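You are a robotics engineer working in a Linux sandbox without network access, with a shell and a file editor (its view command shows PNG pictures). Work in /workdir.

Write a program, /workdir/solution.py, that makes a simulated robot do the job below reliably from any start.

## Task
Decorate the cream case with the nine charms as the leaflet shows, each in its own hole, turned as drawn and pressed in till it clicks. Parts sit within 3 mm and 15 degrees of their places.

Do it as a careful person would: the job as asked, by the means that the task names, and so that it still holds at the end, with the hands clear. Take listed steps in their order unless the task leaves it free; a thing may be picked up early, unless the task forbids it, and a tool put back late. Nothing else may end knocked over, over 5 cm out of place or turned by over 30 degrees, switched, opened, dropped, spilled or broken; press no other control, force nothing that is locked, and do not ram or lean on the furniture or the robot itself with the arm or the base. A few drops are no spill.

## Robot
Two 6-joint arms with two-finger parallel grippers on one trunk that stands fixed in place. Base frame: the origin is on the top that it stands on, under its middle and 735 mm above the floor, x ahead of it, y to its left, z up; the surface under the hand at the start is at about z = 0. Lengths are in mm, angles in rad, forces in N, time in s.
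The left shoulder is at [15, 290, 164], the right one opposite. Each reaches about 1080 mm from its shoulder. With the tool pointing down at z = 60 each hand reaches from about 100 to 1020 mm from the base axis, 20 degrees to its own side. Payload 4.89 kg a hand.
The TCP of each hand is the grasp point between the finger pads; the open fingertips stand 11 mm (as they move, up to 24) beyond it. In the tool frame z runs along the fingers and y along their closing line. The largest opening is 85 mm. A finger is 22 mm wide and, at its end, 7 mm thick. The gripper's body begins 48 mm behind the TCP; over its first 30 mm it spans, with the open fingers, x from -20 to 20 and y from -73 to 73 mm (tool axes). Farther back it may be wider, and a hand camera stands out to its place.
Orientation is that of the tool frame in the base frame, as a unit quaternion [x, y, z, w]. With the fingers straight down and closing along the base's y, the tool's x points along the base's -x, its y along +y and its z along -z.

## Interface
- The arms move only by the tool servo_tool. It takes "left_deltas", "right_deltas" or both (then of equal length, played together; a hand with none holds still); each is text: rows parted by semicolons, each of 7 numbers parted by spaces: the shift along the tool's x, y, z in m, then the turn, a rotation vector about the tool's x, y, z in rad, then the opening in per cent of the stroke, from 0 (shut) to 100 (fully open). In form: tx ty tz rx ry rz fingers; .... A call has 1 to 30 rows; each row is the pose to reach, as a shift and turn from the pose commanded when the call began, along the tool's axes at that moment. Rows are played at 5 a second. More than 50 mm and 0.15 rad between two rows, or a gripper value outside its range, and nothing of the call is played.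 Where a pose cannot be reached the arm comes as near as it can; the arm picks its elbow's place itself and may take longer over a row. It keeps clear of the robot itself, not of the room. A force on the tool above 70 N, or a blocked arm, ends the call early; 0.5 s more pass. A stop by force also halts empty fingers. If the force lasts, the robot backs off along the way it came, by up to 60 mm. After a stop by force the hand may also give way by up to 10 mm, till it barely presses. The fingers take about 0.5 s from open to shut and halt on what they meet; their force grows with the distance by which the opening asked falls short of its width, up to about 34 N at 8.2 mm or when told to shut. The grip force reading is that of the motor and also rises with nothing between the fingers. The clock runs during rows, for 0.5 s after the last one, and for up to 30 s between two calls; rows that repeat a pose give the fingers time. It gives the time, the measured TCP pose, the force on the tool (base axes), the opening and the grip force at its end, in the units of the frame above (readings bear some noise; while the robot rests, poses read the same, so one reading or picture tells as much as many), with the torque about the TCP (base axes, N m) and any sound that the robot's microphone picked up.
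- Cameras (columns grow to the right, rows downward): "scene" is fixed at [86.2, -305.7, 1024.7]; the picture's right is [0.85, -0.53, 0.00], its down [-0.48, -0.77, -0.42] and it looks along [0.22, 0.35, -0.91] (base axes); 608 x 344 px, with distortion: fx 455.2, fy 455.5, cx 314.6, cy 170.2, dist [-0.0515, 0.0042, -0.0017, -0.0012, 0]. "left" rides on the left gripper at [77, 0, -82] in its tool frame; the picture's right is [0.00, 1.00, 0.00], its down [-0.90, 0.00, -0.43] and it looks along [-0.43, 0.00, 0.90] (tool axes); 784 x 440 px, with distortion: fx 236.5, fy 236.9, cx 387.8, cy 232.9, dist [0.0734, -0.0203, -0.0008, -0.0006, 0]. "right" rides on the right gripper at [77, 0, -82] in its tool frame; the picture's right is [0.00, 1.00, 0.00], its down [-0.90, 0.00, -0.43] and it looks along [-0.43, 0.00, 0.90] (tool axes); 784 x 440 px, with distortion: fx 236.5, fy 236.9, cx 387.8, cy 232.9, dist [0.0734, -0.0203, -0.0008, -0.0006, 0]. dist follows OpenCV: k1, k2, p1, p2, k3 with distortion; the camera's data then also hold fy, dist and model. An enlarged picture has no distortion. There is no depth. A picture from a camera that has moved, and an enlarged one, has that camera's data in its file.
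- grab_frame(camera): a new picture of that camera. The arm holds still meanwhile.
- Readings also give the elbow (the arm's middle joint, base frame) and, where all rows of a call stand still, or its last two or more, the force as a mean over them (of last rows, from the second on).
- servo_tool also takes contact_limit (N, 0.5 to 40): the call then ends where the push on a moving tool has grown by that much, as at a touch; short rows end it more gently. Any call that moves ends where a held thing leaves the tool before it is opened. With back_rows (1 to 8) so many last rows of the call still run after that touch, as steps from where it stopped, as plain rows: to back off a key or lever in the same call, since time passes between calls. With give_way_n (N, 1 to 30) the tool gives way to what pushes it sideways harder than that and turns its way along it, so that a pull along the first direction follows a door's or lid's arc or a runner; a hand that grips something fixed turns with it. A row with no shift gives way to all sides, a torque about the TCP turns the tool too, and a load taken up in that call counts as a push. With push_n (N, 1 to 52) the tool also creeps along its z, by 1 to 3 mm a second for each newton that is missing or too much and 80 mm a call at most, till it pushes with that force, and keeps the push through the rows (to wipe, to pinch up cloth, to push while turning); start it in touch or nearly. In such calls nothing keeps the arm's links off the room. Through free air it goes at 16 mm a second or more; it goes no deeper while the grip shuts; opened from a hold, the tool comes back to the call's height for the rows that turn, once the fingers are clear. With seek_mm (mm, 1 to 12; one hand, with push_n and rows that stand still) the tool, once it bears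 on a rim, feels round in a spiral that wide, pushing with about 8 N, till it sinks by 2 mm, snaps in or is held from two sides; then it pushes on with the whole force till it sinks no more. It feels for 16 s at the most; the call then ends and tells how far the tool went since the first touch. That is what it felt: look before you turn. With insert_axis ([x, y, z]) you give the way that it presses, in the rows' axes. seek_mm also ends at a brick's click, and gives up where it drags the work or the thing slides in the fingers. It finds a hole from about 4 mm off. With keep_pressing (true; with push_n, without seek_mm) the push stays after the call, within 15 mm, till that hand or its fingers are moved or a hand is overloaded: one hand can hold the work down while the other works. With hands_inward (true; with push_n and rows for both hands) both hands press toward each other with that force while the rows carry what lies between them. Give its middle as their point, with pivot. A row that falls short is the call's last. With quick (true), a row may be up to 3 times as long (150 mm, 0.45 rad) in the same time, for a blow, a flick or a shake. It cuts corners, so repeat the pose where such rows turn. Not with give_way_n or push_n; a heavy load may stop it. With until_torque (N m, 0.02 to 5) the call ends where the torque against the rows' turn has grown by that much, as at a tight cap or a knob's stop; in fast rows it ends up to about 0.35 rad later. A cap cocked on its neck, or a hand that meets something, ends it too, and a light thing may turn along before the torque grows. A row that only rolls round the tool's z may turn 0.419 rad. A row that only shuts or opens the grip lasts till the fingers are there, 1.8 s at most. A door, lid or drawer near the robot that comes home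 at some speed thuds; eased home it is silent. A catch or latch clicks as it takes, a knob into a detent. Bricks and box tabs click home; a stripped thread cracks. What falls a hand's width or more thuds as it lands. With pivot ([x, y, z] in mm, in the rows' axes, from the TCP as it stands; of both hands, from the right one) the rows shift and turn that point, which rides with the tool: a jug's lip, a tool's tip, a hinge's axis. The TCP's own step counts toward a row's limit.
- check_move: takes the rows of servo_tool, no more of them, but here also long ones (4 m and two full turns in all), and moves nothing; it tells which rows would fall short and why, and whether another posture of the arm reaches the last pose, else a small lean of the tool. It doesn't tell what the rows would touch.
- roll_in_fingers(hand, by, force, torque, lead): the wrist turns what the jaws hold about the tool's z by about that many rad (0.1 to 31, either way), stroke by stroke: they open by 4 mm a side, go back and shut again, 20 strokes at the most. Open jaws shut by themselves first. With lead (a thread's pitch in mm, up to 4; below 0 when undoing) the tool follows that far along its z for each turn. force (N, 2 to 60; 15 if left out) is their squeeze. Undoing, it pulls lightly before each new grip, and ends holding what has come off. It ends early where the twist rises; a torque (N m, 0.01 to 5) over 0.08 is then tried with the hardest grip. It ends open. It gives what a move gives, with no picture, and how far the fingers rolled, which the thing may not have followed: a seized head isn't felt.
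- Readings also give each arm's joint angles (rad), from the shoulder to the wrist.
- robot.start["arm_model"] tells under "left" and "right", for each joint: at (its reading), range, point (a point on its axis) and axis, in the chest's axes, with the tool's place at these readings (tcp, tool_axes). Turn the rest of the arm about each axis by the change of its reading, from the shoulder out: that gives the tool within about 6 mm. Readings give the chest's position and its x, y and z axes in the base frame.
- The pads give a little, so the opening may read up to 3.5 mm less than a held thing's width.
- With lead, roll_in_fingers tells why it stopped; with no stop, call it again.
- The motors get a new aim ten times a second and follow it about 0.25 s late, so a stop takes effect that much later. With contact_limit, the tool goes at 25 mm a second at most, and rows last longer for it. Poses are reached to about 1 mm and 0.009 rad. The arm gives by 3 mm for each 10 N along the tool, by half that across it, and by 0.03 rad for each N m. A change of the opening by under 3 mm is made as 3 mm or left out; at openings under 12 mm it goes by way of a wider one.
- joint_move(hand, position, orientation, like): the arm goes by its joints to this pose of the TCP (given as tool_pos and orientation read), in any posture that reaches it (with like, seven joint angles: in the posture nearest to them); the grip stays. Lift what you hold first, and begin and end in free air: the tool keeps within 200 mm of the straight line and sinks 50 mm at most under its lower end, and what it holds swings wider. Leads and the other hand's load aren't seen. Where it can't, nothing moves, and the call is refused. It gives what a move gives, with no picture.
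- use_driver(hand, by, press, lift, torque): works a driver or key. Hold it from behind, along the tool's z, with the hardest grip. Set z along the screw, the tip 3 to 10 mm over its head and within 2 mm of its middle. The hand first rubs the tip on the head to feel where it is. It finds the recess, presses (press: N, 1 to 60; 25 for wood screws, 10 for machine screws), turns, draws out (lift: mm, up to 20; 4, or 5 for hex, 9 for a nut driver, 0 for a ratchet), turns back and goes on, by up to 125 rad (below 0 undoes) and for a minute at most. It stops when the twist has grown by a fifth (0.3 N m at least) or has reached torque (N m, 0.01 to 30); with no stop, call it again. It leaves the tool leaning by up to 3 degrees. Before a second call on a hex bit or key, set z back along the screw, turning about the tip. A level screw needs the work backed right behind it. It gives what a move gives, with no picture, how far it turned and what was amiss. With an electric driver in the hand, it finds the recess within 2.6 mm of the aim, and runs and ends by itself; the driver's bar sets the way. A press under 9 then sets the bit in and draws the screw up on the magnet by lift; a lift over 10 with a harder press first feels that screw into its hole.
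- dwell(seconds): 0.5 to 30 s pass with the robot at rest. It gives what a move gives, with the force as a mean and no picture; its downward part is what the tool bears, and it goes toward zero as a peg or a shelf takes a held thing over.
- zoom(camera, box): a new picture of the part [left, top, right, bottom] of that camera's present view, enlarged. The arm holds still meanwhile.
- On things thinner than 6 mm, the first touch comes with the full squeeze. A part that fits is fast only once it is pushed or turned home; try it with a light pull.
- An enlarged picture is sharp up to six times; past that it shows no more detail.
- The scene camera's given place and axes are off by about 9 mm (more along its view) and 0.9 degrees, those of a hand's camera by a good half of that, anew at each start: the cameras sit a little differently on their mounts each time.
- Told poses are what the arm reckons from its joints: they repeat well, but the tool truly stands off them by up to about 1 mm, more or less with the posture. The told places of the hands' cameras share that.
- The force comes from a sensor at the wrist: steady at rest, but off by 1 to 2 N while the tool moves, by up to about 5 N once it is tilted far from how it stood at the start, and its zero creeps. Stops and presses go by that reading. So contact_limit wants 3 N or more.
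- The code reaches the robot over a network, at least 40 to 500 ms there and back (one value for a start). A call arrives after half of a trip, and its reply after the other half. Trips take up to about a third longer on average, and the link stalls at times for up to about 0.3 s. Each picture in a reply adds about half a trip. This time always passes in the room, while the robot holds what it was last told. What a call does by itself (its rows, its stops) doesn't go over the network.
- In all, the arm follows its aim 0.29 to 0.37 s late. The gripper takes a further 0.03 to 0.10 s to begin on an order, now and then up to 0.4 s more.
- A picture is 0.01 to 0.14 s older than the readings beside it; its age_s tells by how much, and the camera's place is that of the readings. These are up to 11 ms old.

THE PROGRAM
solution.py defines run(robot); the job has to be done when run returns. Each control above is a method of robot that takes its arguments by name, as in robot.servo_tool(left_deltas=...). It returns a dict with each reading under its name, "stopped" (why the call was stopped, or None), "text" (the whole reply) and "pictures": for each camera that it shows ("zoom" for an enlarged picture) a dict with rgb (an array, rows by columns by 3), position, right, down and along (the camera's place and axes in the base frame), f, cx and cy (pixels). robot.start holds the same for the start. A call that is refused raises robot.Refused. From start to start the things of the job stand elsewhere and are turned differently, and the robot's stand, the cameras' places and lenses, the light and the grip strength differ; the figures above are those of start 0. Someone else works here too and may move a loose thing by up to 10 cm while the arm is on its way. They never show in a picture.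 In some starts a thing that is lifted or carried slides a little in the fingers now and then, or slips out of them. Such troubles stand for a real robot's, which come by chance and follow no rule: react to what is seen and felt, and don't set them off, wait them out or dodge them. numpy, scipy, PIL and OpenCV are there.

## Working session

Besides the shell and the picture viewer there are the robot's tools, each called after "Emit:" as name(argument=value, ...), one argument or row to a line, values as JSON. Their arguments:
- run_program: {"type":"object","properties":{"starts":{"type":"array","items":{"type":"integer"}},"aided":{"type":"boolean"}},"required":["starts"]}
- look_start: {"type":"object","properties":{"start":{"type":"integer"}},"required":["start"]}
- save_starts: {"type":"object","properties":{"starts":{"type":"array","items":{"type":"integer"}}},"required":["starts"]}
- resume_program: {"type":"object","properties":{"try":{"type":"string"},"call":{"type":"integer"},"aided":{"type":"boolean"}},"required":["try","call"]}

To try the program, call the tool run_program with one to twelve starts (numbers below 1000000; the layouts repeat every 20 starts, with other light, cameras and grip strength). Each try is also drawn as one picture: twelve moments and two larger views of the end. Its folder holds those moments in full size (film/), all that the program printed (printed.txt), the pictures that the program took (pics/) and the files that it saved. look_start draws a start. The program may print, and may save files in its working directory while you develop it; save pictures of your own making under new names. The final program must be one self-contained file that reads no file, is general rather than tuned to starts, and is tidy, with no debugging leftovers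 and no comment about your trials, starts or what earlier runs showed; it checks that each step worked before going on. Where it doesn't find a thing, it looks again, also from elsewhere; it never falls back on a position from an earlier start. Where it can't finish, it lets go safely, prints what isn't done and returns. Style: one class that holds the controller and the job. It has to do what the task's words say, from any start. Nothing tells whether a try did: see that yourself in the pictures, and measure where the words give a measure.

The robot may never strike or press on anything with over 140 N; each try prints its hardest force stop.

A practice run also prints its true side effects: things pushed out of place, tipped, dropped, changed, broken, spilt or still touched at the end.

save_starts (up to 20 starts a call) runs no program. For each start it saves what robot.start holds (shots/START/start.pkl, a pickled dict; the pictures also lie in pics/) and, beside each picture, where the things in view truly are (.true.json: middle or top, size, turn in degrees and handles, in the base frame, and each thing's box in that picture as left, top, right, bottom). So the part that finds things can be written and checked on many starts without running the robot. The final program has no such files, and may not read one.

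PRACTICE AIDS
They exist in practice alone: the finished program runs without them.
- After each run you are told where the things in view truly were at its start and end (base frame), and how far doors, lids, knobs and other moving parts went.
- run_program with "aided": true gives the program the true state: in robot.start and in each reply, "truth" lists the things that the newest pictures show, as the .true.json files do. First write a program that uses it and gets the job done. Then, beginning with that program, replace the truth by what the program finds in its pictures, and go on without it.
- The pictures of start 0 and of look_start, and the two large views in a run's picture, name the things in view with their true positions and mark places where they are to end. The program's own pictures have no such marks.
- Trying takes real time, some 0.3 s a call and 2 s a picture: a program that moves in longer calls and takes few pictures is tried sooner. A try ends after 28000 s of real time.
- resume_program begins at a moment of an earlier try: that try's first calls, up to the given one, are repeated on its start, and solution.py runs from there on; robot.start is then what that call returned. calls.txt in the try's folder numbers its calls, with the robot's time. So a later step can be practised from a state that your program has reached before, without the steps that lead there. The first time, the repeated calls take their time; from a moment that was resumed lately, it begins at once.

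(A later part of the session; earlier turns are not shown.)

```bash
cd /workdir; cat src/p2_control.py
```

```text
class CharmFitter:
    """The controller of both arms and the job that it does."""

    def __init__(self, robot):
        self.robot = robot
        self.hands = {side: self.new_hand(side) for side in SIDES}
        self.read(robot.start)
        for hand in self.hands.values():
            hand.commanded, hand.asked = hand.measured, min(hand.opening, STROKE)
        self.leaflet = None
        self.chance = np.random.default_rng(0)
        self.charms = {kind: SimpleNamespace(kind=kind, shape=charm_shape(kind), spots=[], pose=None, hole=None,
                                             turn=0.0, tries=0, layings=0, clicked=False, done=False, trouble='')
                       for kind in COLOURS}

    # ---------------------------------------------------------------- arms

    def new_hand(self, side):
        model = self.robot.start['arm_model'][side]
        chest = np.array(self.robot.start['chest position'])
        moving = [i for i, (low, high) in enumerate(model['range']) if high > low]
        picture = self.robot.start['pictures'][side]
        return SimpleNamespace(
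            side=side, sign=SIDES[side], home=np.array(model['at'])[moving],
            limits=np.array(model['range'])[moving], points=np.array(model['point'])[moving] + chest,
            axes=unit(np.array(model['axis'])[moving]),
            tool=frame(Rotation.from_matrix(np.array(model['tool_axes']).T).as_matrix(),
                       model['tcp'] + chest),
            lens=picture, mount=MOUNT, board=None, parked=False, legs=[], views=[])

    def read(self, reply):
        self.reply = reply
        for side, hand in self.hands.items():
            hand.measured = frame(Rotation.from_quat(reply[side + '_orientation']).as_matrix(),
                                  reply[side + '_tool_pos'])
            hand.opening = reply[side + '_opening']
            hand.force = np.array(reply[side + '_wrist_force'])

    def other(self, hand):
        return self.hands['left' if hand.side == 'right' else 'right']

    def nearest_hands(self):
        """Both hands, first the one that is out over the bench."""
        return sorted(self.hands.values(), key=lambda hand: hand.parked)

    def forward(self, hand, q):
        """Joint points, joint axes and tool poses for rows of joint angles."""
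        T = frame(p=np.zeros((len(q), 3)))
        points, axes = [], []
        for point, axis, angle in zip(hand.points, hand.axes, (q - hand.home).T):
            points.append(carry(T, point))
            axes.append(T[:, :3, :3] @ axis)
            R = turn(angle[:, None] * axis)
            T = T @ frame(R, point - R @ point)
        return np.stack(points, 1), np.stack(axes, 1), T @ hand.tool

    def joints(self, hand, poses):
        """Joint angles for tool poses, in the arm's present posture, and which of them hold."""
        def bearing(p):
            d = p - hand.points[0]
            offset = (hand.points[-1] - hand.points[0]) @ hand.axes[1]
            reach = np.maximum(np.hypot(d[..., 0], d[..., 1]), abs(offset))
            return np.arctan2(d[..., 1], d[..., 0]) - np.arcsin(offset / reach)

        to_wrist = carry(inverse(hand.tool), hand.points[-2]) * UP
        q = np.tile(hand.home, (len(poses), 1))
        swing = bearing(carry(poses, to_wrist)) - bearing(carry(hand.tool, to_wrist))
        q[:, 0] += swing * hand.axes[0, 2]
        for _ in range(18):
            points, axes, tools = self.forward(hand, q)
            twist = rotation_vector(poses[:, :3, :3] @ np.swapaxes(tools[:, :3, :3], 1, 2))
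            error = np.hstack([poses[:, :3, 3] - tools[:, :3, 3], 300 * twist])
            if np.abs(error).max() < 0.02:
                break
            J = np.concatenate([np.cross(axes, tools[:, None, :3, 3] - points), 300 * axes], 2)
            step = np.linalg.solve(J @ np.swapaxes(J, 1, 2) + 20 * np.eye(6), J @ error[..., None])[..., 0]
            q += step / np.maximum(1, np.abs(step[:, :5]).max(1, keepdims=True) / 0.5)
        q[:, 5] = (q[:, 5] + np.pi) % (2 * np.pi) - np.pi
        slack = np.minimum(q - hand.limits[:, 0], hand.limits[:, 1] - q).min(1)
        ahead = np.cross(axes[:, 1], UP)
        ahead *= np.sign(np.cross(hand.axes[1], UP) @ (hand.points[-2] - hand.points[0]))
        good = ((np.abs(error).max(1) < 0.5) & (slack > 0.05) & (np.sin(q[:, 4]) > 0.3)
                & (q[:, 2] > 0.3) & (q[:, 2] < 2.74) & (np.sum((points[:, 4] - points[:, 0]) * ahead, 1) > 60))
        return q, good

    # ---------------------------------------------------------------- room

    def bench_distance(self, hand, points):
        """Distance from the table and from all that is fixed on the board."""
        distance = points[..., 2]
        if hand.board is not None:
            x, y, z = np.moveaxis((points - hand.board[:3, 3]) @ hand.board[:3, :3], -1, 0)
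            distance = z
            for mx, my, hx, hy, top in BLOCKS:
                dx, dy, dz = np.abs(x - mx) - hx, np.abs(y - my) - hy, z - top
                outside = np.sqrt(np.maximum(dx, 0) ** 2 + np.maximum(dy, 0) ** 2 + np.maximum(dz, 0) ** 2)
                distance = np.minimum(distance, outside + np.minimum(np.maximum(np.maximum(dx, dy), dz), 0))
        return distance

    def room_distance(self, hand, points):
        """Distance from the leaflet and from the bounds of the working space."""
        distance = np.full(points.shape[:-1], np.inf)
        if hand.board is not None:
            local = points - hand.board[:3, 3]
            distance = np.minimum(WALL_AHEAD - local[..., 0], WALL_RIGHT + local[..., 1])
        if self.leaflet is not None:
            x, y, z = np.moveaxis((points - self.leaflet[:3, 3]) @ self.leaflet[:3, :3], -1, 0)
            face = z * np.sin(LEAFLET_LEAN) - x * np.cos(LEAFLET_LEAN)
            distance = np.minimum(distance, np.max(
                [face, np.abs(y) - LEAFLET_HALF, z - LEAFLET_TOP, x - LEAFLET_DEPTH], 0))
        return distance

    def arm_margin(self, hand, poses, opening):
        """Room to spare round the links and the gripper at each tool pose; far below 0 out of reach."""
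        q, good = self.joints(hand, poses)
        points = self.forward(hand, q)[0]
        wrist = points[:, 5] - 100 * poses[:, :3, 2]
        links = np.stack([points[:, 2], (points[:, 2] + points[:, 3]) / 2, (points[:, 2] + 3 * points[:, 3]) / 4,
                          points[:, 3], (points[:, 3] + points[:, 4]) / 2, points[:, 4], wrist], 1)
        body, pads = carry(poses, body_points(opening)), carry(poses, pad_points(opening, 22))
        gripper = np.hstack([body, pads])
        margins = [self.room_distance(hand, links) - 72, self.bench_distance(hand, links) - 72,
                   self.room_distance(hand, body) - 7, self.room_distance(hand, pads),
                   np.linalg.norm(gripper - points[:, 1:2], axis=-1) - 84,
                   np.linalg.norm((gripper - hand.points[0])[..., :2], axis=-1) - 98,
                   np.linalg.norm(links - SHOULDER * [1, -hand.sign, 1], axis=-1) - 190]
        for middle, half in POST:
            margins += [box_distance(gripper, middle, half) - 6, box_distance(links, middle, half) - 25]
        return np.where(good, np.hstack(margins).min(1), -999)

    def route(self, hand, start, goal, opening, via=(), height=TRAVEL_HEIGHT):
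        """Rows that rise from one pose, cross above the bench and sink to another, or None."""
        outline = np.vstack([body_points(opening), pad_points(opening, 22), [[0, 0, TIP + 9]]])

        def raised(poses):
            lowest = carry(poses, outline)[..., 2].min(-1)
            return shifted(poses, np.maximum(0, height - lowest)[..., None] * UP)

        stops = np.array([raised(start), *via, raised(goal)])
        q = self.joints(hand, stops)[0]
        crossing = [stops[:1]]
        for a, b, qa, qb in zip(stops, stops[1:], q, q[1:]):
            share = np.linspace(0, 1, 25)[1:, None]
            axes = self.forward(hand, qa + share * (qb - qa))[2][:, :3, :3]
            axes[-1] = b[:3, :3]
            crossing.append(raised(frame(axes, a[:3, 3] + share * (b[:3, 3] - a[:3, 3]))))
        crossing = np.concatenate(crossing)
        pace = np.maximum(np.linalg.norm(np.diff(crossing[:, :3, 3], axis=0), axis=1) / 44,
                          angle_between(crossing[1:], crossing[:-1]) / 0.135)
        progress = np.r_[0, np.cumsum(pace + 1e-6)]
        places = np.interp(np.linspace(0, progress[-1], int(progress[-1]) + 2), progress, np.arange(len(crossing)))
        index = np.minimum(places.astype(int), len(crossing) - 2)
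        crossing = self.blend(crossing[index], crossing[index + 1], places - index)
        rows = self.line(start, [*crossing, goal])
        margin = self.arm_margin(hand, np.array([start, *rows]), opening)
        free = margin[1:] > np.clip(margin[0] - 2, -25, 0)
        smooth = np.abs(np.diff(self.joints(hand, rows)[0], axis=0)).max(initial=0) < 1
        return rows if smooth and free[min(2, len(rows) - 1):].all() and margin[-1] > 0 else None

    @staticmethod
    def blend(a, b, share):
        share = np.asarray(share)[..., None]
        twist = rotation_vector(np.swapaxes(a[..., :3, :3], -1, -2) @ b[..., :3, :3])
        return frame(a[..., :3, :3] @ turn(twist * share), a[..., :3, 3] + share * (b[..., :3, 3] - a[..., :3, 3]))

    def line(self, start, stops, step=46.0):
        """Rows along straight lines through the stops."""
        rows = []
        for stop in stops:
            count = max(np.linalg.norm(stop[:3, 3] - start[:3, 3]) / step, angle_between(start, stop) / 0.142)
            if count > 0.002:
                count = int(np.ceil(count))
                rows.extend(self.blend(start, stop, np.arange(1, count + 1) / count))
                start = stop
        return np.array(rows or [start])

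    def routes(self, hand, start, goal, opening):
        """Routes between two poses that are clear of the room, the shortest first."""
        middle = np.array([330.0, 0, 0]) if hand.board is None else hand.board[:3, 3] * [1, 1, 0]
        halfway = self.joints(hand, np.array([start, goal]))[0].mean(0, keepdims=True)
        axes = self.forward(hand, halfway)[2][0, :3, :3]
        upright = pointing_down(np.arctan2(-axes[0, 1], axes[1, 1]))
        hub = middle + [0, 60 * hand.sign, 130]
        near = [shifted(T, 90 * unit((hub - T[:3, 3]) * [1, 0.4, 0]) + [0, 0, 60]) for T in (start, goal)]
        for via, height in (((), TRAVEL_HEIGHT), (near[1:], TRAVEL_HEIGHT), (near[:1], TRAVEL_HEIGHT),
                            (near, TRAVEL_HEIGHT), ([frame(upright, hub)], TRAVEL_HEIGHT),
                            ([near[0], frame(upright, hub), near[1]], 100), (near, LOW_HEIGHT), ((), 180), ((), 290)):
            rows = self.route(hand, start, goal, opening, via, height)
            if rows is not None:
                yield rows

    # ---------------------------------------------------------------- moves

    @staticmethod
    def row_text(hand, rows, opening):
        deltas = inverse(hand.commanded) @ rows
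        turns = rotation_vector(deltas[:, :3, :3])
        for last, this in zip(turns, turns[1:]):
            this += 2 * np.pi * unit(this) * np.round((last - this) @ unit(this) / (2 * np.pi))
        numbers = np.c_[deltas[:, :3, 3] / 1000, turns, np.full(len(rows), np.clip(100 * opening / STROKE, 0, 100))]
        return {hand.side + '_deltas': '; '.join(' '.join(f'{v:.6f}' for v in row) for row in numbers)}

    def in_reach(self, hand, rows, opening):
        """Whether the robot expects to play these rows without meeting itself."""
        rows = rows[np.unique(np.linspace(0, len(rows) - 1, 30).round().astype(int))]
        try:
            reply = self.robot.check_move(**self.row_text(hand, rows, opening))
        except self.robot.Refused:
            return False
        return 'every row is in reach' in reply['text']

    def play(self, hand, rows, opening=None, pressing=False, **options):
        """Play rows; tells whether the hand got to the last one."""
        hand.asked = hand.asked if opening is None else opening
        hand.parked = False
        self.heard = ''
        for first in range(0, len(rows), 20):
            part = np.array(rows[first:first + 20])
            length = np.linalg.norm((part[-1] - hand.commanded)[:3, 3])
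            reply = self.robot.servo_tool(**self.row_text(hand, part, hand.asked), **options)
            self.read(reply)
            self.heard += ' '.join(line for line in reply['text'].splitlines() if line.startswith('heard'))
            hand.commanded = part[-1]
            missed = 0 if pressing else max(np.linalg.norm((hand.measured - part[-1])[:3, 3]),
                                            100 * angle_between(hand.measured, part[-1]))
            if reply['stopped'] or missed > 1.4:
                hand.commanded = hand.measured
            if reply['stopped'] or missed > 3 + length / 80:
                return False
        return True

    def slide(self, hand, pose, step=46.0, **options):
        return self.play(hand, self.line(hand.commanded, [pose], step), **options)

    def grip(self, hand, opening):
        self.play(hand, [hand.commanded] * 2, opening)

    def travel(self, hand, goal, opening=None):
        """Go to a pose over a clear route; tells whether the hand is there."""
        start, width = hand.commanded, max(hand.opening, opening or 0)
        for rows in self.routes(hand, start, goal, width):
            if self.in_reach(hand, rows, width):
                arrived = self.play(hand, [*rows, goal], opening)
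                reached = np.linalg.norm((rows - hand.measured)[:, :3, 3], axis=1).argmin()
                hand.legs.append([start, *rows[:reached + 1]])
                return arrived
        return False

    def park(self, hand):
        """Take a hand out of the other's way; where it finds no route, it first goes back as it came."""
        middle = -50 * hand.sign if hand.board is None else hand.board[1, 3]
        places = [frame(pointing_down(), [x, middle + y * hand.sign, z]) for x, y, z in PARKING_PLACES]
        legs = hand.legs[-8:]
        while not hand.parked and not any(self.travel(hand, place) for place in places):
            if not legs:
                raise Trouble(f'the {hand.side} hand finds no way out of the working space')
            self.play(hand, self.line(hand.commanded, legs.pop()[::-1]))
        hand.parked, hand.legs = True, []

    # ---------------------------------------------------------------- cameras

    def as_view(self, hand, picture):
        return SimpleNamespace(
            rgb=picture['rgb'].astype(np.float32), tool=hand.measured,
            pose=hand.measured @ hand.mount, fx=picture['f'], fy=picture.get('fy', picture['f']),
            cx=picture['cx'], cy=picture['cy'], dist=picture.get('dist'), opening=hand.opening)

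    def picture(self, hand):
        return self.as_view(hand, self.robot.grab_frame(camera=hand.side)['pictures'][hand.side])

    def zoom(self, hand, point, radius):
        """An enlarged picture that shows a ball of this radius about a point."""
        whole = self.as_view(hand, hand.lens)
        size = np.array(whole.rgb.shape[1::-1], float)
        depth = carry(inverse(whole.pose), point)[2]
        half = size * np.clip(whole.fx * radius / depth / size[1], 1 / 12, 1 / 2.2)
        middle = np.clip(project(whole, point), half, size - half)
        box = [int(v) for v in (*(middle - half), *(middle + half))]
        return self.as_view(hand, self.robot.zoom(camera=hand.side, box=box)['pictures']['zoom'])

    @staticmethod
    def behind_gripper(view, points, margin=0.0):
        """Whether the camera's own gripper hides each point."""
        to_tool = inverse(view.tool)
        eye, points = carry(to_tool, view.pose[:3, 3]), (points - view.tool[:3, 3]) @ view.tool[:3, :3]
        y, tip = view.opening / 2, TIP - 13 * (view.opening / STROKE) ** 2.5
        hidden = box_hides(eye, points, np.array([0, 0, -75]), np.array([20, 75, 30]) + margin)
        for side in (1, -1):
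            for middle, half in (([0, y + 3.7, tip - PAD_LENGTH / 2], [PAD_HALF, 3.7, PAD_LENGTH / 2]),
                                 ([0, y + 10, tip - 22], [7.5, 3.5, 16]), ([0, y + 15, tip - 55], [16, 22, 22])):
                hidden |= box_hides(eye, points, np.array(middle) * [1, side, 1], np.array(half) + margin)
        return hidden

    @staticmethod
    def behind_bench(hand, eye, points, margin=0.0):
        hidden = np.any([box_hides(eye, points, middle, half + 6) for middle, half in POST], 0)
        eye = carry(inverse(hand.board), eye)
        points = (points - hand.board[:3, 3]) @ hand.board[:3, :3]
        for x, y, hx, hy, top in BLOCKS:
            hidden |= box_hides(eye, points, np.array([x, y, 0]), np.array([hx, hy, top]) + margin)
        return hidden
```

```bash
cd /workdir; cat src/p3_scene.py src/p4_find.py
```

```text
    # ---------------------------------------------------------------- board and leaflet

    def match_pattern(self, view, points, expected, around, spans, steps):
        """The flat pose at which points best show the expected brightness and warmth, and its score."""
        colours = opponent(cv2.GaussianBlur(view.rgb, (0, 0), 1.0))
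        features = np.dstack([colours[..., 0], colours[..., 2]])
        expected = unit((expected - expected.mean(0)).T).T
        best, spans, steps = np.array(around, float), np.array(spans, float), np.array(steps, float)
        for _ in range(3):
            trials = best + grid(*[np.arange(-span, span + step / 2, step) for span, step in zip(spans, steps)])
            scores = []
            for part in np.array_split(trials, len(trials) // 3000 + 1):
                poses = frame(spin(part[:, 2]), part * [1, 1, 0])
                seen = sample(features, project(view, carry(poses, points)))
                seen -= seen.mean(1, keepdims=True)
                scores.append(((seen * expected).sum(1) / (np.linalg.norm(seen, axis=1) + 0.2)).mean(1))
            scores = np.concatenate(scores)
            best, spans, steps = trials[scores.argmax()], 1.5 * steps, steps / 4
        return frame(spin(best[2]), best * [1, 1, 0]), scores.max()

    def find_board(self, hand):
        points, expected = [], []
        for xs, ys, z, look in (
                ([-68, -30, 0, 25, 68], [-36, -11, 11, 36], CASE_TOP, (1.0, 0.5)),
                ([-70, -35, 0, 35, 70], [-58, 58], 14, (-1.0, 0)), ([-89, 89], [-50, -25, 0, 25, 50], 14, (-1.0, 0)),
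                ([-88, -55, -15, 25, 65, 98], [-203, -157, -112, 112, 157, 203], STAND_TOP, (0.4, 1.0)),
                ([-88, -45, 0, 45, 88], [-222, -92, -76, 76, 92, 222], 6, (0, 0)),
                ([-108, 118], [-200, -160, -120, -40, 0, 40, 120, 160, 200], 6, (0, 0))):
            points.extend(grid(xs, ys, [z]))
            expected.extend([look] * (len(xs) * len(ys)))
        for x, y in ((340, 0), (300, 120), (300, -120)):
            if self.travel(hand, frame(pointing_down(0, 0.25), [x, y, 330]), STROKE):
                view = self.picture(hand)
                board, score = self.match_pattern(view, np.array(points), np.array(expected), (x - 40, y, 0),
                                                  (150, 180, 0.5), (10, 10, 0.1))
                if score > 0.75:
                    for each in self.hands.values():
                        each.board = board
                    return
        raise Trouble('the board with the case is not to be seen')

    @staticmethod
    def leaflet_face():
        """The leaflet's face in its standing frame: x up the page, y to the left."""
        return frame(turn([0, LEAFLET_LEAN - np.pi / 2, 0]))

    def find_leaflet(self, hand):
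        """Note where the leaflet stands; it is loose, so this is done anew after any trouble."""
        points, expected = [], []
        for left, up, width, height, shade in LEAFLET_DRAWINGS:
            inside = np.vstack([grid(np.linspace(-0.38, 0.38, 4) * height, [4 - width / 2, width / 2 - 4], [0]),
                                grid([height / 2 - 4, 5 - height / 2], [-0.3 * width, 0.3 * width], [0])])
            outside = np.vstack([grid(np.linspace(-0.38, 0.38, 4) * height, [-5 - width / 2, width / 2 + 5], [0]),
                                 grid([height / 2 + 5, -8 - height / 2], [-0.3 * width, 0.3 * width], [0])])
            points.extend(np.vstack([inside, outside]) + [up, left, 0])
            expected.extend([(-shade, 1.0)] * len(inside) + [(0.0, 0.0)] * len(outside))
        points = carry(self.leaflet_face(), points)
        x, y = hand.board[:2, 3]
        self.park(self.other(hand))
        for aside in (0, 130, -130):
            if self.travel(hand, frame(pointing_down(0, -0.3), [x + 60, y + aside, 300]), STROKE):
                leaflet, score = self.match_pattern(self.picture(hand), points, np.array(expected),
                                                    (x + 220, y + aside, 0), (110, 220, 0.42), (6, 6, 0.07))
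                if score > 0.62:
                    self.leaflet = leaflet
                    return
        if self.leaflet is None:
            raise Trouble('the leaflet is not to be seen')

    def read_plan(self, view, panel):
        """Take each charm's hole and turn from the drawing from above; tells whether all are plain."""
        step = 0.25
        image, points, _ = rectify(view, panel, 66, 44, step)
        colours = opponent(image)
        ground = np.median(colours[130:-130, 100:-100], (0, 1))
        places, turns = [], []
        for charm in self.charms.values():
            angles = np.radians(np.arange(0, 360 / charm.shape.symmetry, 15))
            matches = []
            for angle in angles:
                cells = grid(*[np.arange(-32, 33) * step / LEAFLET_SCALE] * 2, [0]) @ spin(angle - np.pi / 2)
                inside = np.clip(0.5 - outline_distance(charm.shape, cells), 0, 1).reshape(65, 65, 1)
                drawing = np.float32(inside * (opponent(np.array(COLOURS[charm.kind], float)) - ground))
                matches.append(cv2.matchTemplate(colours, drawing, cv2.TM_CCOEFF_NORMED) + 0.004 * (angle == 0))
            k, i, j = np.unravel_index(np.argmax(matches), np.shape(matches))
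            places.append(carry(inverse(panel), points[i + 32, j + 32]))
            turns.append(angles[k])
        drawn, holes = [(p - np.mean(p, 0))[:, :2] for p in (np.array(places) / LEAFLET_SCALE, CASE_HOLES)]
        apart = np.linalg.norm(drawn[:, None] - holes, axis=-1)
        rows, columns = linear_sum_assignment(apart)
        for charm, hole, angle in zip(self.charms.values(), columns, turns):
            charm.hole, charm.turn = hole, angle
        return apart[rows, columns].max() < 7

    def read_leaflet(self, hand):
        left, up = LEAFLET_DRAWINGS[-1][:2]
        panel = self.leaflet @ self.leaflet_face() @ frame(p=[up, left, 0])
        for back, aside, height in ((70, -30, 250), (60, -90, 230), (70, 20, 250), (40, -60, 290), (90, -120, 210)):
            if (self.travel(hand, self.leaflet @ frame(pointing_down(0, -0.85), [-back, aside, height]), STROKE)
                    and self.read_plan(self.zoom(hand, panel[:3, 3], 70), panel)):
                return
        raise Trouble('the leaflet cannot be read')

    def find_rims(self, view, plane, half_x, half_y, radius):
        """The middles of round rims of one radius on a plane, in the plane's frame."""
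        step = 0.25
        image, points, covered = rectify(view, plane, half_x, half_y, step)
        gx, gy = slopes(opponent(image) * np.float32([1, 2, 3]), 1.0)
        xx, xy, yy = (gx * gx).sum(-1), (gx * gy).sum(-1), (gy * gy).sum(-1)
        rim = np.zeros(covered.shape, np.float32)
        for a in np.arange(16) * np.pi / 16:
            c, s = float(np.cos(a)), float(np.sin(a))
            across = np.maximum(xx * c * c + 2 * xy * c * s + yy * s * s, 0)
            edge = np.maximum(np.sqrt(across) - np.sqrt(np.maximum(xx + yy - across, 0)), 0) * covered
            for reach in (radius / step, -radius / step):
                shift = np.float32([[1, 0, reach * c], [0, 1, reach * s]])
                rim += cv2.warpAffine(edge / (edge + 0.05), shift, rim.shape[::-1]) / 32
        spots = []
        for i, j in np.argwhere((rim == cv2.dilate(rim, np.ones((25, 25)))) & (rim > 0.33)):
            near = np.s_[max(i - 4, 0):i + 5, max(j - 4, 0):j + 5]
            weight = np.maximum(rim[near] - 0.8 * rim[i, j], 0)
            spots.append(np.tensordot(weight, points[near], 2) / weight.sum())
        spots = np.reshape(spots, (-1, 3))
        return carry(inverse(plane), spots[~self.behind_gripper(view, spots, 4)])[:, :2]

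    def find_holes(self, view, board):
        """The pixels at which the holes of the case show in a view, and which of them were seen."""
        plane = board @ frame(p=[0, 0, CASE_TOP])
        holes, spots = CASE_HOLES[:, :2], self.find_rims(view, plane, 88, 50, CASE_HOLE_RADIUS)
        trials = [spot + scale * (holes - hole) for scale in (0.94, 1, 1.06) for hole in holes for spot in spots
                  if np.linalg.norm(spot - hole) < 22]
        if not trials:
            return np.zeros((len(holes), 2)), np.zeros(len(holes), bool)
        tree, terms = cKDTree(spots), np.c_[holes, np.ones(len(holes))]
        guess = max(trials, key=lambda trial: np.exp(-(tree.query(trial)[0] / 3.5) ** 2).sum())
        for limit in (4.5, 3, 1.5):
            distance, nearest = tree.query(guess)
            seen = distance < limit
            if seen.sum() > 4:
                guess = terms @ np.linalg.lstsq(terms[seen], spots[nearest[seen]], rcond=None)[0]
        return project(view, carry(plane, np.c_[spots[nearest], np.zeros(len(holes))])), seen & (seen.sum() > 6)

    def fit_mount(self, views, guess):
        """The camera's mount and the board's pose that agree with views of the case, or None."""
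        def unpack(x):
            return MOUNT @ frame(turn(x[3:6]), x[:3]), guess @ frame(spin(x[9]), x[6:9])

        def residuals(x):
            mount, board = unpack(x)
            errors = [x[:3] / 8, x[3:6] / 0.015, x[6:8] / 30, x[8:9] / 1.5, x[9:] / 0.1]
            for view, (pixels, seen) in zip(views, found):
                view.pose = view.tool @ mount
                errors.append((project(view, carry(board, CASE_HOLES)) - pixels)[seen].ravel())
            return np.concatenate(errors)

        x = np.zeros(10)
        for _ in range(2):
            found = [self.find_holes(view, unpack(x)[1]) for view in views]
            if sum(seen.any() for _, seen in found) < 5:
                return None
            x = least_squares(residuals, x, x_scale='jac').x
            x = least_squares(residuals, x, loss='cauchy', x_scale='jac').x
            error = np.quantile(np.abs(residuals(x)[10:]), 0.8)
        return unpack(x) if error < 2 else None

    def calibrate(self, hand):
        """Fit the camera's mount and the board's pose to pictures of the holes in the case."""
        self.park(self.other(hand))
        top = carry(hand.board, [-12, 0, CASE_TOP])
        for extra in (0, 20, 40):
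            views = []
            for yaw, pitch, ahead, aside, height in CALIBRATION_VIEWS:
                yaw *= -hand.sign * (1 - extra / 100)
                place = top + spin(yaw) @ [ahead, -aside * hand.sign, height + extra]
                if self.travel(hand, frame(pointing_down(yaw, pitch), place), STROKE):
                    views.append(self.zoom(hand, top, 78))
            fit = self.fit_mount(views, hand.board)
            if fit:
                hand.mount, hand.board = fit
                return
        raise Trouble(f'the {hand.side} camera cannot be calibrated on the case')

    def view_points(self, hand, target, count, taken=()):
        """Go to poses from which the camera sees a point from different sides; yields at each."""
        options = [(yaw, offset) for yaw in np.radians(np.arange(-180, 180, 30))
                   for offset in ((-62, 0), (12, 62), (12, -62), (-45, 55), (-45, -55), (5, 0))]
        floor = TRAVEL_HEIGHT + TIP - hand.mount[2, 3]
        eyes = np.array([[*(target + spin(yaw) @ [*offset, 0])[:2], floor] for yaw, offset in options])
        axes = np.array([pointing_down(yaw) for yaw, _ in options])
        poses = frame(axes, eyes - axes @ hand.mount[:3, 3])
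        usable = self.arm_margin(hand, poses, TRAVEL_OPENING + 6) > 0
        roll = self.joints(hand, poses)[0][:, 5]
        directions = unit(eyes - target)
        low = target + grid([-7, 7], [-7, 7], [-3])
        blocked = np.array([self.behind_bench(hand, eye, low).mean() for eye in eyes])
        taken, failures = list(taken), 0
        while count and usable.any() and failures < 14:
            apart = np.arccos(np.clip(directions @ np.array(taken).T, -1, 1)).min(1) if taken else 0
            effort = np.abs(roll - self.joints(hand, hand.commanded[None])[0][0, 5])
            merit = np.minimum(apart, 0.75) - 0.1 * effort - 0.4 * blocked - 0.15 * (directions[:, 2] > 0.97)
            best = np.where(usable, merit, -np.inf).argmax()
            usable[best] = False
            if self.travel(hand, poses[best], TRAVEL_OPENING):
                taken.append(directions[best])
                count -= 1
                yield directions[best]
            else:
                failures += 1
                usable &= np.linalg.norm(poses[:, :3, 3] - poses[best, :3, 3], axis=1) > 25

    def rise(self):
        """Lift both hands above the height of the leaflet and draw them back."""
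        for hand in self.hands.values():
            p = hand.commanded[:3, 3]
            high = frame(hand.commanded[:3, :3], [p[0], p[1], max(p[2], 330)])
            back = frame(high[:3, :3], [min(p[0], 340), p[1], high[2, 3]])
            if not self.play(hand, self.line(hand.commanded, [high, back])):
                raise Trouble(f'the {hand.side} hand cannot draw back')

    # ---------------------------------------------------------------- finding charms

    def survey(self, hand):
        """Picture a hand's side of the bench from above, from other places each time."""
        self.park(self.other(hand))
        spread, hand.views = 1.0 if hand.views else 0.0, []
        for x, y in SURVEY_PLACES:
            dx, dy, dz, yaw = spread * self.chance.uniform(-1, 1, 4) * [35, 35, 25, 0.5]
            place = carry(hand.board, [x + dx, y * hand.sign + dy, 230 + dz])
            if self.travel(hand, frame(pointing_down(yaw, 0.3), place), STROKE):
                hand.views.append(self.picture(hand))

    def list_spots(self):
        """Note for each loose charm where the surveys suggest that it lies, the likeliest place first."""
        xs, ys = np.arange(-290, 300, 2.0), np.arange(-470, 471, 2.0)
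        cells = grid(xs, ys, [7]).reshape(len(xs), len(ys), 3)
        for x, y, hx, hy, top in BLOCKS:
            cells[(np.abs(cells[..., 0] - x) < hx) & (np.abs(cells[..., 1] - y) < hy), 2] = top + 7
        loose = [charm for charm in self.charms.values() if not charm.done]
        totals, count = np.zeros((len(loose), len(xs), len(ys))), 0
        for hand in self.hands.values():
            points = carry(hand.board, cells)
            free = np.hypot(points[..., 0] - ARM_FOOT[0], np.abs(points[..., 1]) - ARM_FOOT[1]) > ARM_FOOT[2]
            for view in hand.views:
                eye, pixels = view.pose[:3, 3], project(view, points)
                seen = free & in_picture(view, pixels, 4) & (unit(eye - points)[..., 2] > 0.6)
                near = points[seen]
                seen[seen] = ~(self.behind_gripper(view, near, 7) | self.behind_bench(hand, eye, near)) & np.all(
                    [self.room_distance(hand, near + share * (eye - near)) > 2 for share in (0, 0.1, 0.2, 0.4)], 0)
                colours = opponent(sample(view.rgb, pixels))
                colours[..., 1:] -= np.median(colours[seen], 0)[1:]
                count = count + seen
                for charm, total in zip(loose, totals):
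                    total += cv2.dilate(blob_strength(charm.kind, colours, seen), np.ones((3, 3))) * seen
        for charm in self.charms.values():
            if charm.done:
                totals[:, np.linalg.norm(cells - CASE_HOLES[charm.hole], axis=-1) < 14] = 0
        for charm, total in zip(loose, totals):
            strength = cv2.GaussianBlur(total / (count + 0.4), (0, 0), 1.2)
            peaks = (strength == cv2.dilate(strength, np.ones((17, 17)))) & (strength > 0.08)
            charm.spots, charm.pose = list(cells[peaks][np.argsort(-strength[peaks])[:5]]), None

    def hands_for(self, charm, spot):
        """The hand on the side of a spot, then the other if it has room there or the first keeps failing."""
        near, far = sorted(self.hands.values(), key=lambda hand: -hand.sign * carry(hand.board, spot)[1])
        x, y, _ = carry(far.board, spot)
        return [near, far] if np.hypot(x - 120, abs(y) - 300) > 230 or charm.tries > 3 else [near]

    def hider(self, hand):
        return lambda view, points: (self.behind_gripper(view, points, 0.3)
                                     | self.behind_bench(hand, view.pose[:3, 3], points, -0.5))

    def examine(self, charm, spot):
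        """Fit a charm's pose to close pictures of a spot; tells whether it is surely there."""
        shape = charm.shape
        for hand in self.hands_for(charm, spot):
            self.park(self.other(hand))
            point, hidden, views = carry(hand.board, spot), self.hider(hand), []
            for _ in self.view_points(hand, point.copy(), 5):
                views.append(self.zoom(hand, point, 24))
                if len(views) < 3:
                    continue
                for _ in range(2):
                    nears = [close_up(view, charm.kind, point) for view in views]
                    pose, _, share = fit_charm(shape, coarse_poses(shape, nears, point), nears, hidden)
                    if np.linalg.norm(carry(pose, MIDDLE) - point) < 7:
                        break
                    point = carry(pose, MIDDLE)
                core = carry(pose, MIDDLE) + 3 * sphere(30)
                if share < 0.4 or max(np.median(close_values(near, near.likeness, core)) for near in nears) < 0.13:
                    return False
                peg = peg_evidence(shape, pose, nears, hidden) - peg_evidence(shape, pose @ FLIP, nears, hidden)
                if share > (0.72 if len(views) < 5 else 0.68) and abs(peg) > 2.5:
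                    charm.pose = inverse(hand.board) @ (pose if peg > 0 else pose @ FLIP)
                    charm.spots = [carry(charm.pose, MIDDLE)]
                    return True
        return False

    def locate(self, charm):
        """Find how a charm lies: where it is thought to be, else after looking round again."""
        charm.pose = None
        for attempt in range(5):
            if attempt:
                for hand in self.nearest_hands():
                    self.survey(hand)
                self.list_spots()
            if any(self.examine(charm, spot) for spot in charm.spots[:attempt + 1]):
                break
        else:
            raise Trouble('it is not to be seen')
        for each in self.charms.values():
            while each.pose is None and each.spots and np.linalg.norm(each.spots[0] - charm.spots[0]) < 42:
                if np.linalg.norm(each.spots[0] - charm.spots[0]) < 7 or not self.examine(each, each.spots[0]):
                    del each.spots[0]

    def glance(self, hand, charm, expected):
        """Fit a charm to one new picture, near the pose that is expected; None if it is not there."""
        middle = carry(expected, MIDDLE)
        near = close_up(self.zoom(hand, middle, 22), charm.kind, middle)
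        i, j, pitch, yaw = grid([0, -3, 3], [0, -3, 3], *[[0, -0.25, 0.25, -0.5, 0.5]] * 2).T
        R = turn(pitch[:, None] * hand.measured[:3, 1]) @ expected[:3, :3] @ spin(yaw)
        guesses = frame(R, middle + np.c_[i, j] @ near.pose[:3, :2].T - R @ MIDDLE)
        axes = block_diag(np.eye(3), expected[:3, :3])
        stiffness = axes @ FIRMNESS @ axes.T
        pose, score, share = fit_charm(charm.shape, guesses, [near], self.hider(hand), (expected, stiffness))
        if self.holds(hand):
            turned = fit_charm(charm.shape, guesses, [near], self.hider(hand), (expected, stiffness / 10))
            if turned[1] > score + 5:
                pose, score, share = turned
        return nearest_twin(charm.shape, pose, expected) if share > 0.55 else None
```

```bash
cd /workdir; cat src/p5_plan.py
```

```text
    # ---------------------------------------------------------------- planning

    def seats(self, hand, charm):
        """The poses, alike by the head's symmetry, in which a charm sits in its hole as drawn."""
        turns = charm.turn - np.pi / 2 + np.arange(charm.shape.symmetry) * 2 * np.pi / charm.shape.symmetry
        return hand.board @ frame(spin(turns), CASE_HOLES[charm.hole])

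    def other_charms(self, hand, charm):
        """Points on all charms but one; a ball stands for one whose pose is not known."""
        clouds = [np.zeros((0, 3))]
        for each in self.charms.values():
            if each is not charm and each.pose is not None:
                clouds.append(carry(each.pose, each.shape.points))
            elif each is not charm and each.spots:
                clouds.append(each.spots[0] + 13 * sphere(90))
        return carry(hand.board, np.vstack(clouds))

    def clearance(self, hand, charm, tools, widths, gap):
        """How near the gripper comes to the bench and other charms while its fingers move by a gap."""
        others = self.other_charms(hand, charm)
        others = others[cKDTree(tools[:, :3, 3] + TIP * tools[:, :3, 2]).query(others)[0] < 45]
        pad, body, spread = pad_points(0, 2.8), body_points(2 * gap), body_points(2) - body_points(0)
        outward = np.sign(pad[:, 1:2] + np.repeat([[1e-6], [-1e-6]], len(pad) // 2, 0)) * [0, 1, 0]
        pad = pad * [1, 1 + gap / PAD_THICK, 1]
        results = []
        for part in np.array_split(np.arange(len(tools)), len(tools) // 1000 + 1):
            T, inner = tools[part], widths[part, None, None] / 2
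            distance = np.minimum(self.bench_distance(hand, carry(T, pad + inner * outward)).min(1),
                                  self.bench_distance(hand, carry(T, body + inner * spread)).min(1) - BODY_MARGIN)
            local = carry(inverse(T), others)
            local[..., 1] = np.abs(local[..., 1]) - inner[..., 0] - gap / 2
            for middle, half in (([0, PAD_THICK / 2, TIP - 30], [PAD_HALF, (PAD_THICK + gap) / 2, 30]),
                                 ([0, 10, TIP - 36], [7.5, 3.5 + gap / 2, 30])):
                distance = np.minimum(distance, box_distance(local, np.array(middle), half).min(1, initial=9))
            results.append(distance)
        return np.concatenate(results)

    def hole_options(self, hand, charm, grasps, least):
        """Rows of merit, grasp and seat for putting a charm straight into its hole."""
        lowest = carry(grasps.tool, grid([-PAD_HALF, PAD_HALF], [0], [TIP]))[..., 2].min(1)
        slant = np.arccos(np.clip(-grasps.tool[:, 2, 2], -1, 1))
        merit = grasps.merit - 6 * slant ** 2
        usable = np.flatnonzero((slant < 0.9) & (lowest > least))
        seats = self.seats(hand, charm)
        usable = usable[np.argsort(-merit[usable])[:6000 // len(seats)]]
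        if not len(usable):
            return np.zeros((0, 3))
        grasp, seat = grid(usable, np.arange(len(seats))).astype(int).T
        tools = seats[seat] @ grasps.tool[grasp]
        room = self.clearance(hand, charm, tools, grasps.width[grasp], RELEASE_GAP)
        effort = angle_between(tools, hand.commanded)
        merit = merit[grasp] + 2 * np.minimum(room, 2) - 0.1 * effort + 2 * self.holds(hand) * (effort < 0.35)
        return np.c_[merit, grasp, seat][room > least]

    def stand_options(self, charm, grasps):
        """Rows of merit, grasp and lean of the tool for laying a charm on a stand, nearer to face up."""
        options = []
        for lean, axes in enumerate(lay_down_axes()):
            up = grasps.tool[:, :3, :3] @ axes[2]
            tilt = np.degrees(np.arccos(np.clip(up[:, 2], -1, 1)))
            ground = (up @ charm.shape.points.T).min(1)
            room = np.sum(up * grasps.tool[:, :3, 3], 1) - ground + lowest_reach(axes, grasps.width + 2 * LAY_GAP)
            tumble = np.maximum(up @ charm.shape.centre - ground + np.maximum(-1 - room, 0) - charm.shape.brink, 0)
            gain = np.select([tilt < 53, tilt < 105],
                             [-2 - tilt / 30 - 4 * np.tanh(tumble / 2), -12 - np.abs(tilt - 85) / 15], -26)
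            merit = (grasps.merit + gain + 0.6 * np.minimum(room - 2, 0) - 2 * np.arccos(-axes[2, 2]) ** 2
                     - 2 * charm.layings)
            options.append(np.c_[merit, np.arange(len(grasps)), np.full(len(grasps), lean)][room > -5])
        return np.vstack(options)

    def free_spots(self, hand, charm):
        spots = carry(hand.board, STAND_SPOTS)
        return spots[cKDTree(self.other_charms(hand, charm)).query(spots)[0] > 30]

    def stand_pose(self, hand, charm, grasp, axes):
        """A tool pose in reach that lays the held charm on a free part of a stand, or None."""
        spots = self.free_spots(hand, charm)
        spot, yaw = grid(np.arange(len(spots)), np.arange(12) * np.pi / 6).T
        tools = frame(spin(yaw) @ axes)
        points = carry(tools @ inverse(grasp.tool), charm.shape.points)
        lowest = np.minimum(points[..., 2].min(1), lowest_reach(axes, grasp.width + 2 * LAY_GAP) - 1.5)
        tools[:, :3, 3] = spots[spot.astype(int)] - np.c_[points[..., :2].mean(1), lowest]
        usable = self.clearance(hand, charm, tools, np.full(len(tools), grasp.width), LAY_GAP) > 1
        margin = np.minimum(self.arm_margin(hand, tools, TRAVEL_OPENING), 40)
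        q = self.joints(hand, tools)[0]
        merit = (margin / 20 + 2 * np.sin(q[:, 4]) - 0.3 * np.abs(q[:, 5]) - np.abs(q[:, 2] - 1.8)
                 + hand.sign * tools[:, 1, 3] / 100 + self.chance.uniform(0, 0.3 * charm.tries, len(tools)))
        usable &= margin > 5
        return tools[np.where(usable, merit, -np.inf).argmax()] if usable.any() else None

    def placings(self, hand, charm, grasps, least):
        """Ways to put a charm down from these grasps, the best first: grasp, tool pose, into its hole."""
        if not len(grasps):
            return
        into_hole, onto_stand = self.hole_options(hand, charm, grasps, least), self.stand_options(charm, grasps)
        options, seats, tried = np.vstack([into_hole, onto_stand]), self.seats(hand, charm), set()
        for row in np.argsort(-options[:, 0]):
            grasp, final, choice = grasps[int(options[row, 1])], row < len(into_hole), int(options[row, 2])
            if (grasp.way, final, choice) in tried:
                continue
            tried.add((grasp.way, final, choice))
            tool = seats[choice] @ grasp.tool if final else self.stand_pose(hand, charm, grasp, lay_down_axes()[choice])
            if tool is not None and self.arm_margin(hand, np.array([tool, shifted(tool, 25 * UP)]), 24).min() > 0:
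                yield grasp, tool, final
            if len(tried) > 150:
                return

    def pickings(self, hand, charm, gap, least):
        """The grasps with which a hand can take a charm as it lies, rated also for that."""
        grasps, pose = charm.shape.grasps, hand.board @ charm.pose
        grasps = grasps[grasps.tool[:, :3, 2] @ pose[2, :3] < -0.48]
        tools = pose @ grasps.tool
        _, first, way = np.unique(grasps.way, return_index=True, return_inverse=True)
        above = tools[first] @ frame(p=-APPROACH * UP)
        margin = np.min([self.arm_margin(hand, each, TRAVEL_OPENING)
                         for each in (tools[first], above, shifted(above, 12 * UP))], 0)[way]
        lowest = carry(tools, grid([-PAD_HALF, PAD_HALF], [-14, 14], [TIP]))
        usable = (margin > 0) & (self.bench_distance(hand, lowest).min(1) > -1)
        grasps, tools, margin = grasps[usable], tools[usable], margin[usable]
        if len(grasps):
            room = self.clearance(hand, charm, tools, grasps.width, gap)
            grasps.merit += (2 * np.minimum(room, 2) + 0.15 * np.minimum(room, 5) + 0.04 * np.minimum(margin, 25)
                             - 1.2 * np.arccos(np.clip(-tools[:, 2, 2], -1, 1)) ** 2
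                             + self.chance.uniform(0, 0.25 * charm.tries, len(first))[way[usable]])
            grasps = grasps[room > least]
        return grasps

    def ways_out(self, hand, charm):
        """Short, free shifts of a charm along the bench; first those after which it offers the most grasps."""
        pose, ways = charm.pose, []
        room = self.room_distance(hand, carry(hand.board @ pose, charm.shape.points)).min()
        for length, bearing in grid(DRAG_LENGTHS, (np.arange(12) + self.chance.uniform()) * np.pi / 6):
            way = length * spin(bearing)[0]
            swept = carry(hand.board @ shifted(pose, np.outer([0.3, 0.6, 1], way)), charm.shape.points)
            if self.bench_distance(hand, swept).min() > -1.8 and self.room_distance(hand, swept).min() > min(room, 3):
                charm.pose = shifted(pose, way)
                merit = len(self.pickings(hand, charm, *PICK_ROOM[0])) + self.chance.uniform(0, length)
                ways.append((merit, hand.board[:3, :3] @ way))
        charm.pose = pose
        return [way for _, way in sorted(ways, key=lambda each: -each[0])]

    def drag_poses(self, hand, charm, way):
        """Tool poses with the shut fingertips bearing on a charm, from which they can draw it one way."""
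        pose = hand.board @ charm.pose
        place = [*carry(pose, MIDDLE)[:2], carry(pose, charm.shape.points)[:, 2].min() + HEAD + PEG - 2]
        yaw, lean, ahead = grid(np.arange(12) * np.pi / 6, [0, 0.15], [0, 2.5, 5]).T
        axes = turn(np.outer(lean, unit(np.cross(UP, way)))) @ pointing_down(yaw, 0 * yaw)
        tools = frame(axes, place + np.outer(ahead, unit(way)) - TIP * axes[:, :, 2])
        room = np.min([[self.clearance(hand, charm, each, 0 * yaw, 0),
                        self.arm_margin(hand, shifted(each, HOVER * UP), 0)]
                       for each in (tools, shifted(tools, way))], (0, 1))
        order = np.argsort(0.3 * ahead + 6 * lean - np.minimum(room, 8) / 2)
        return tools[order][room[order] > 0]
```

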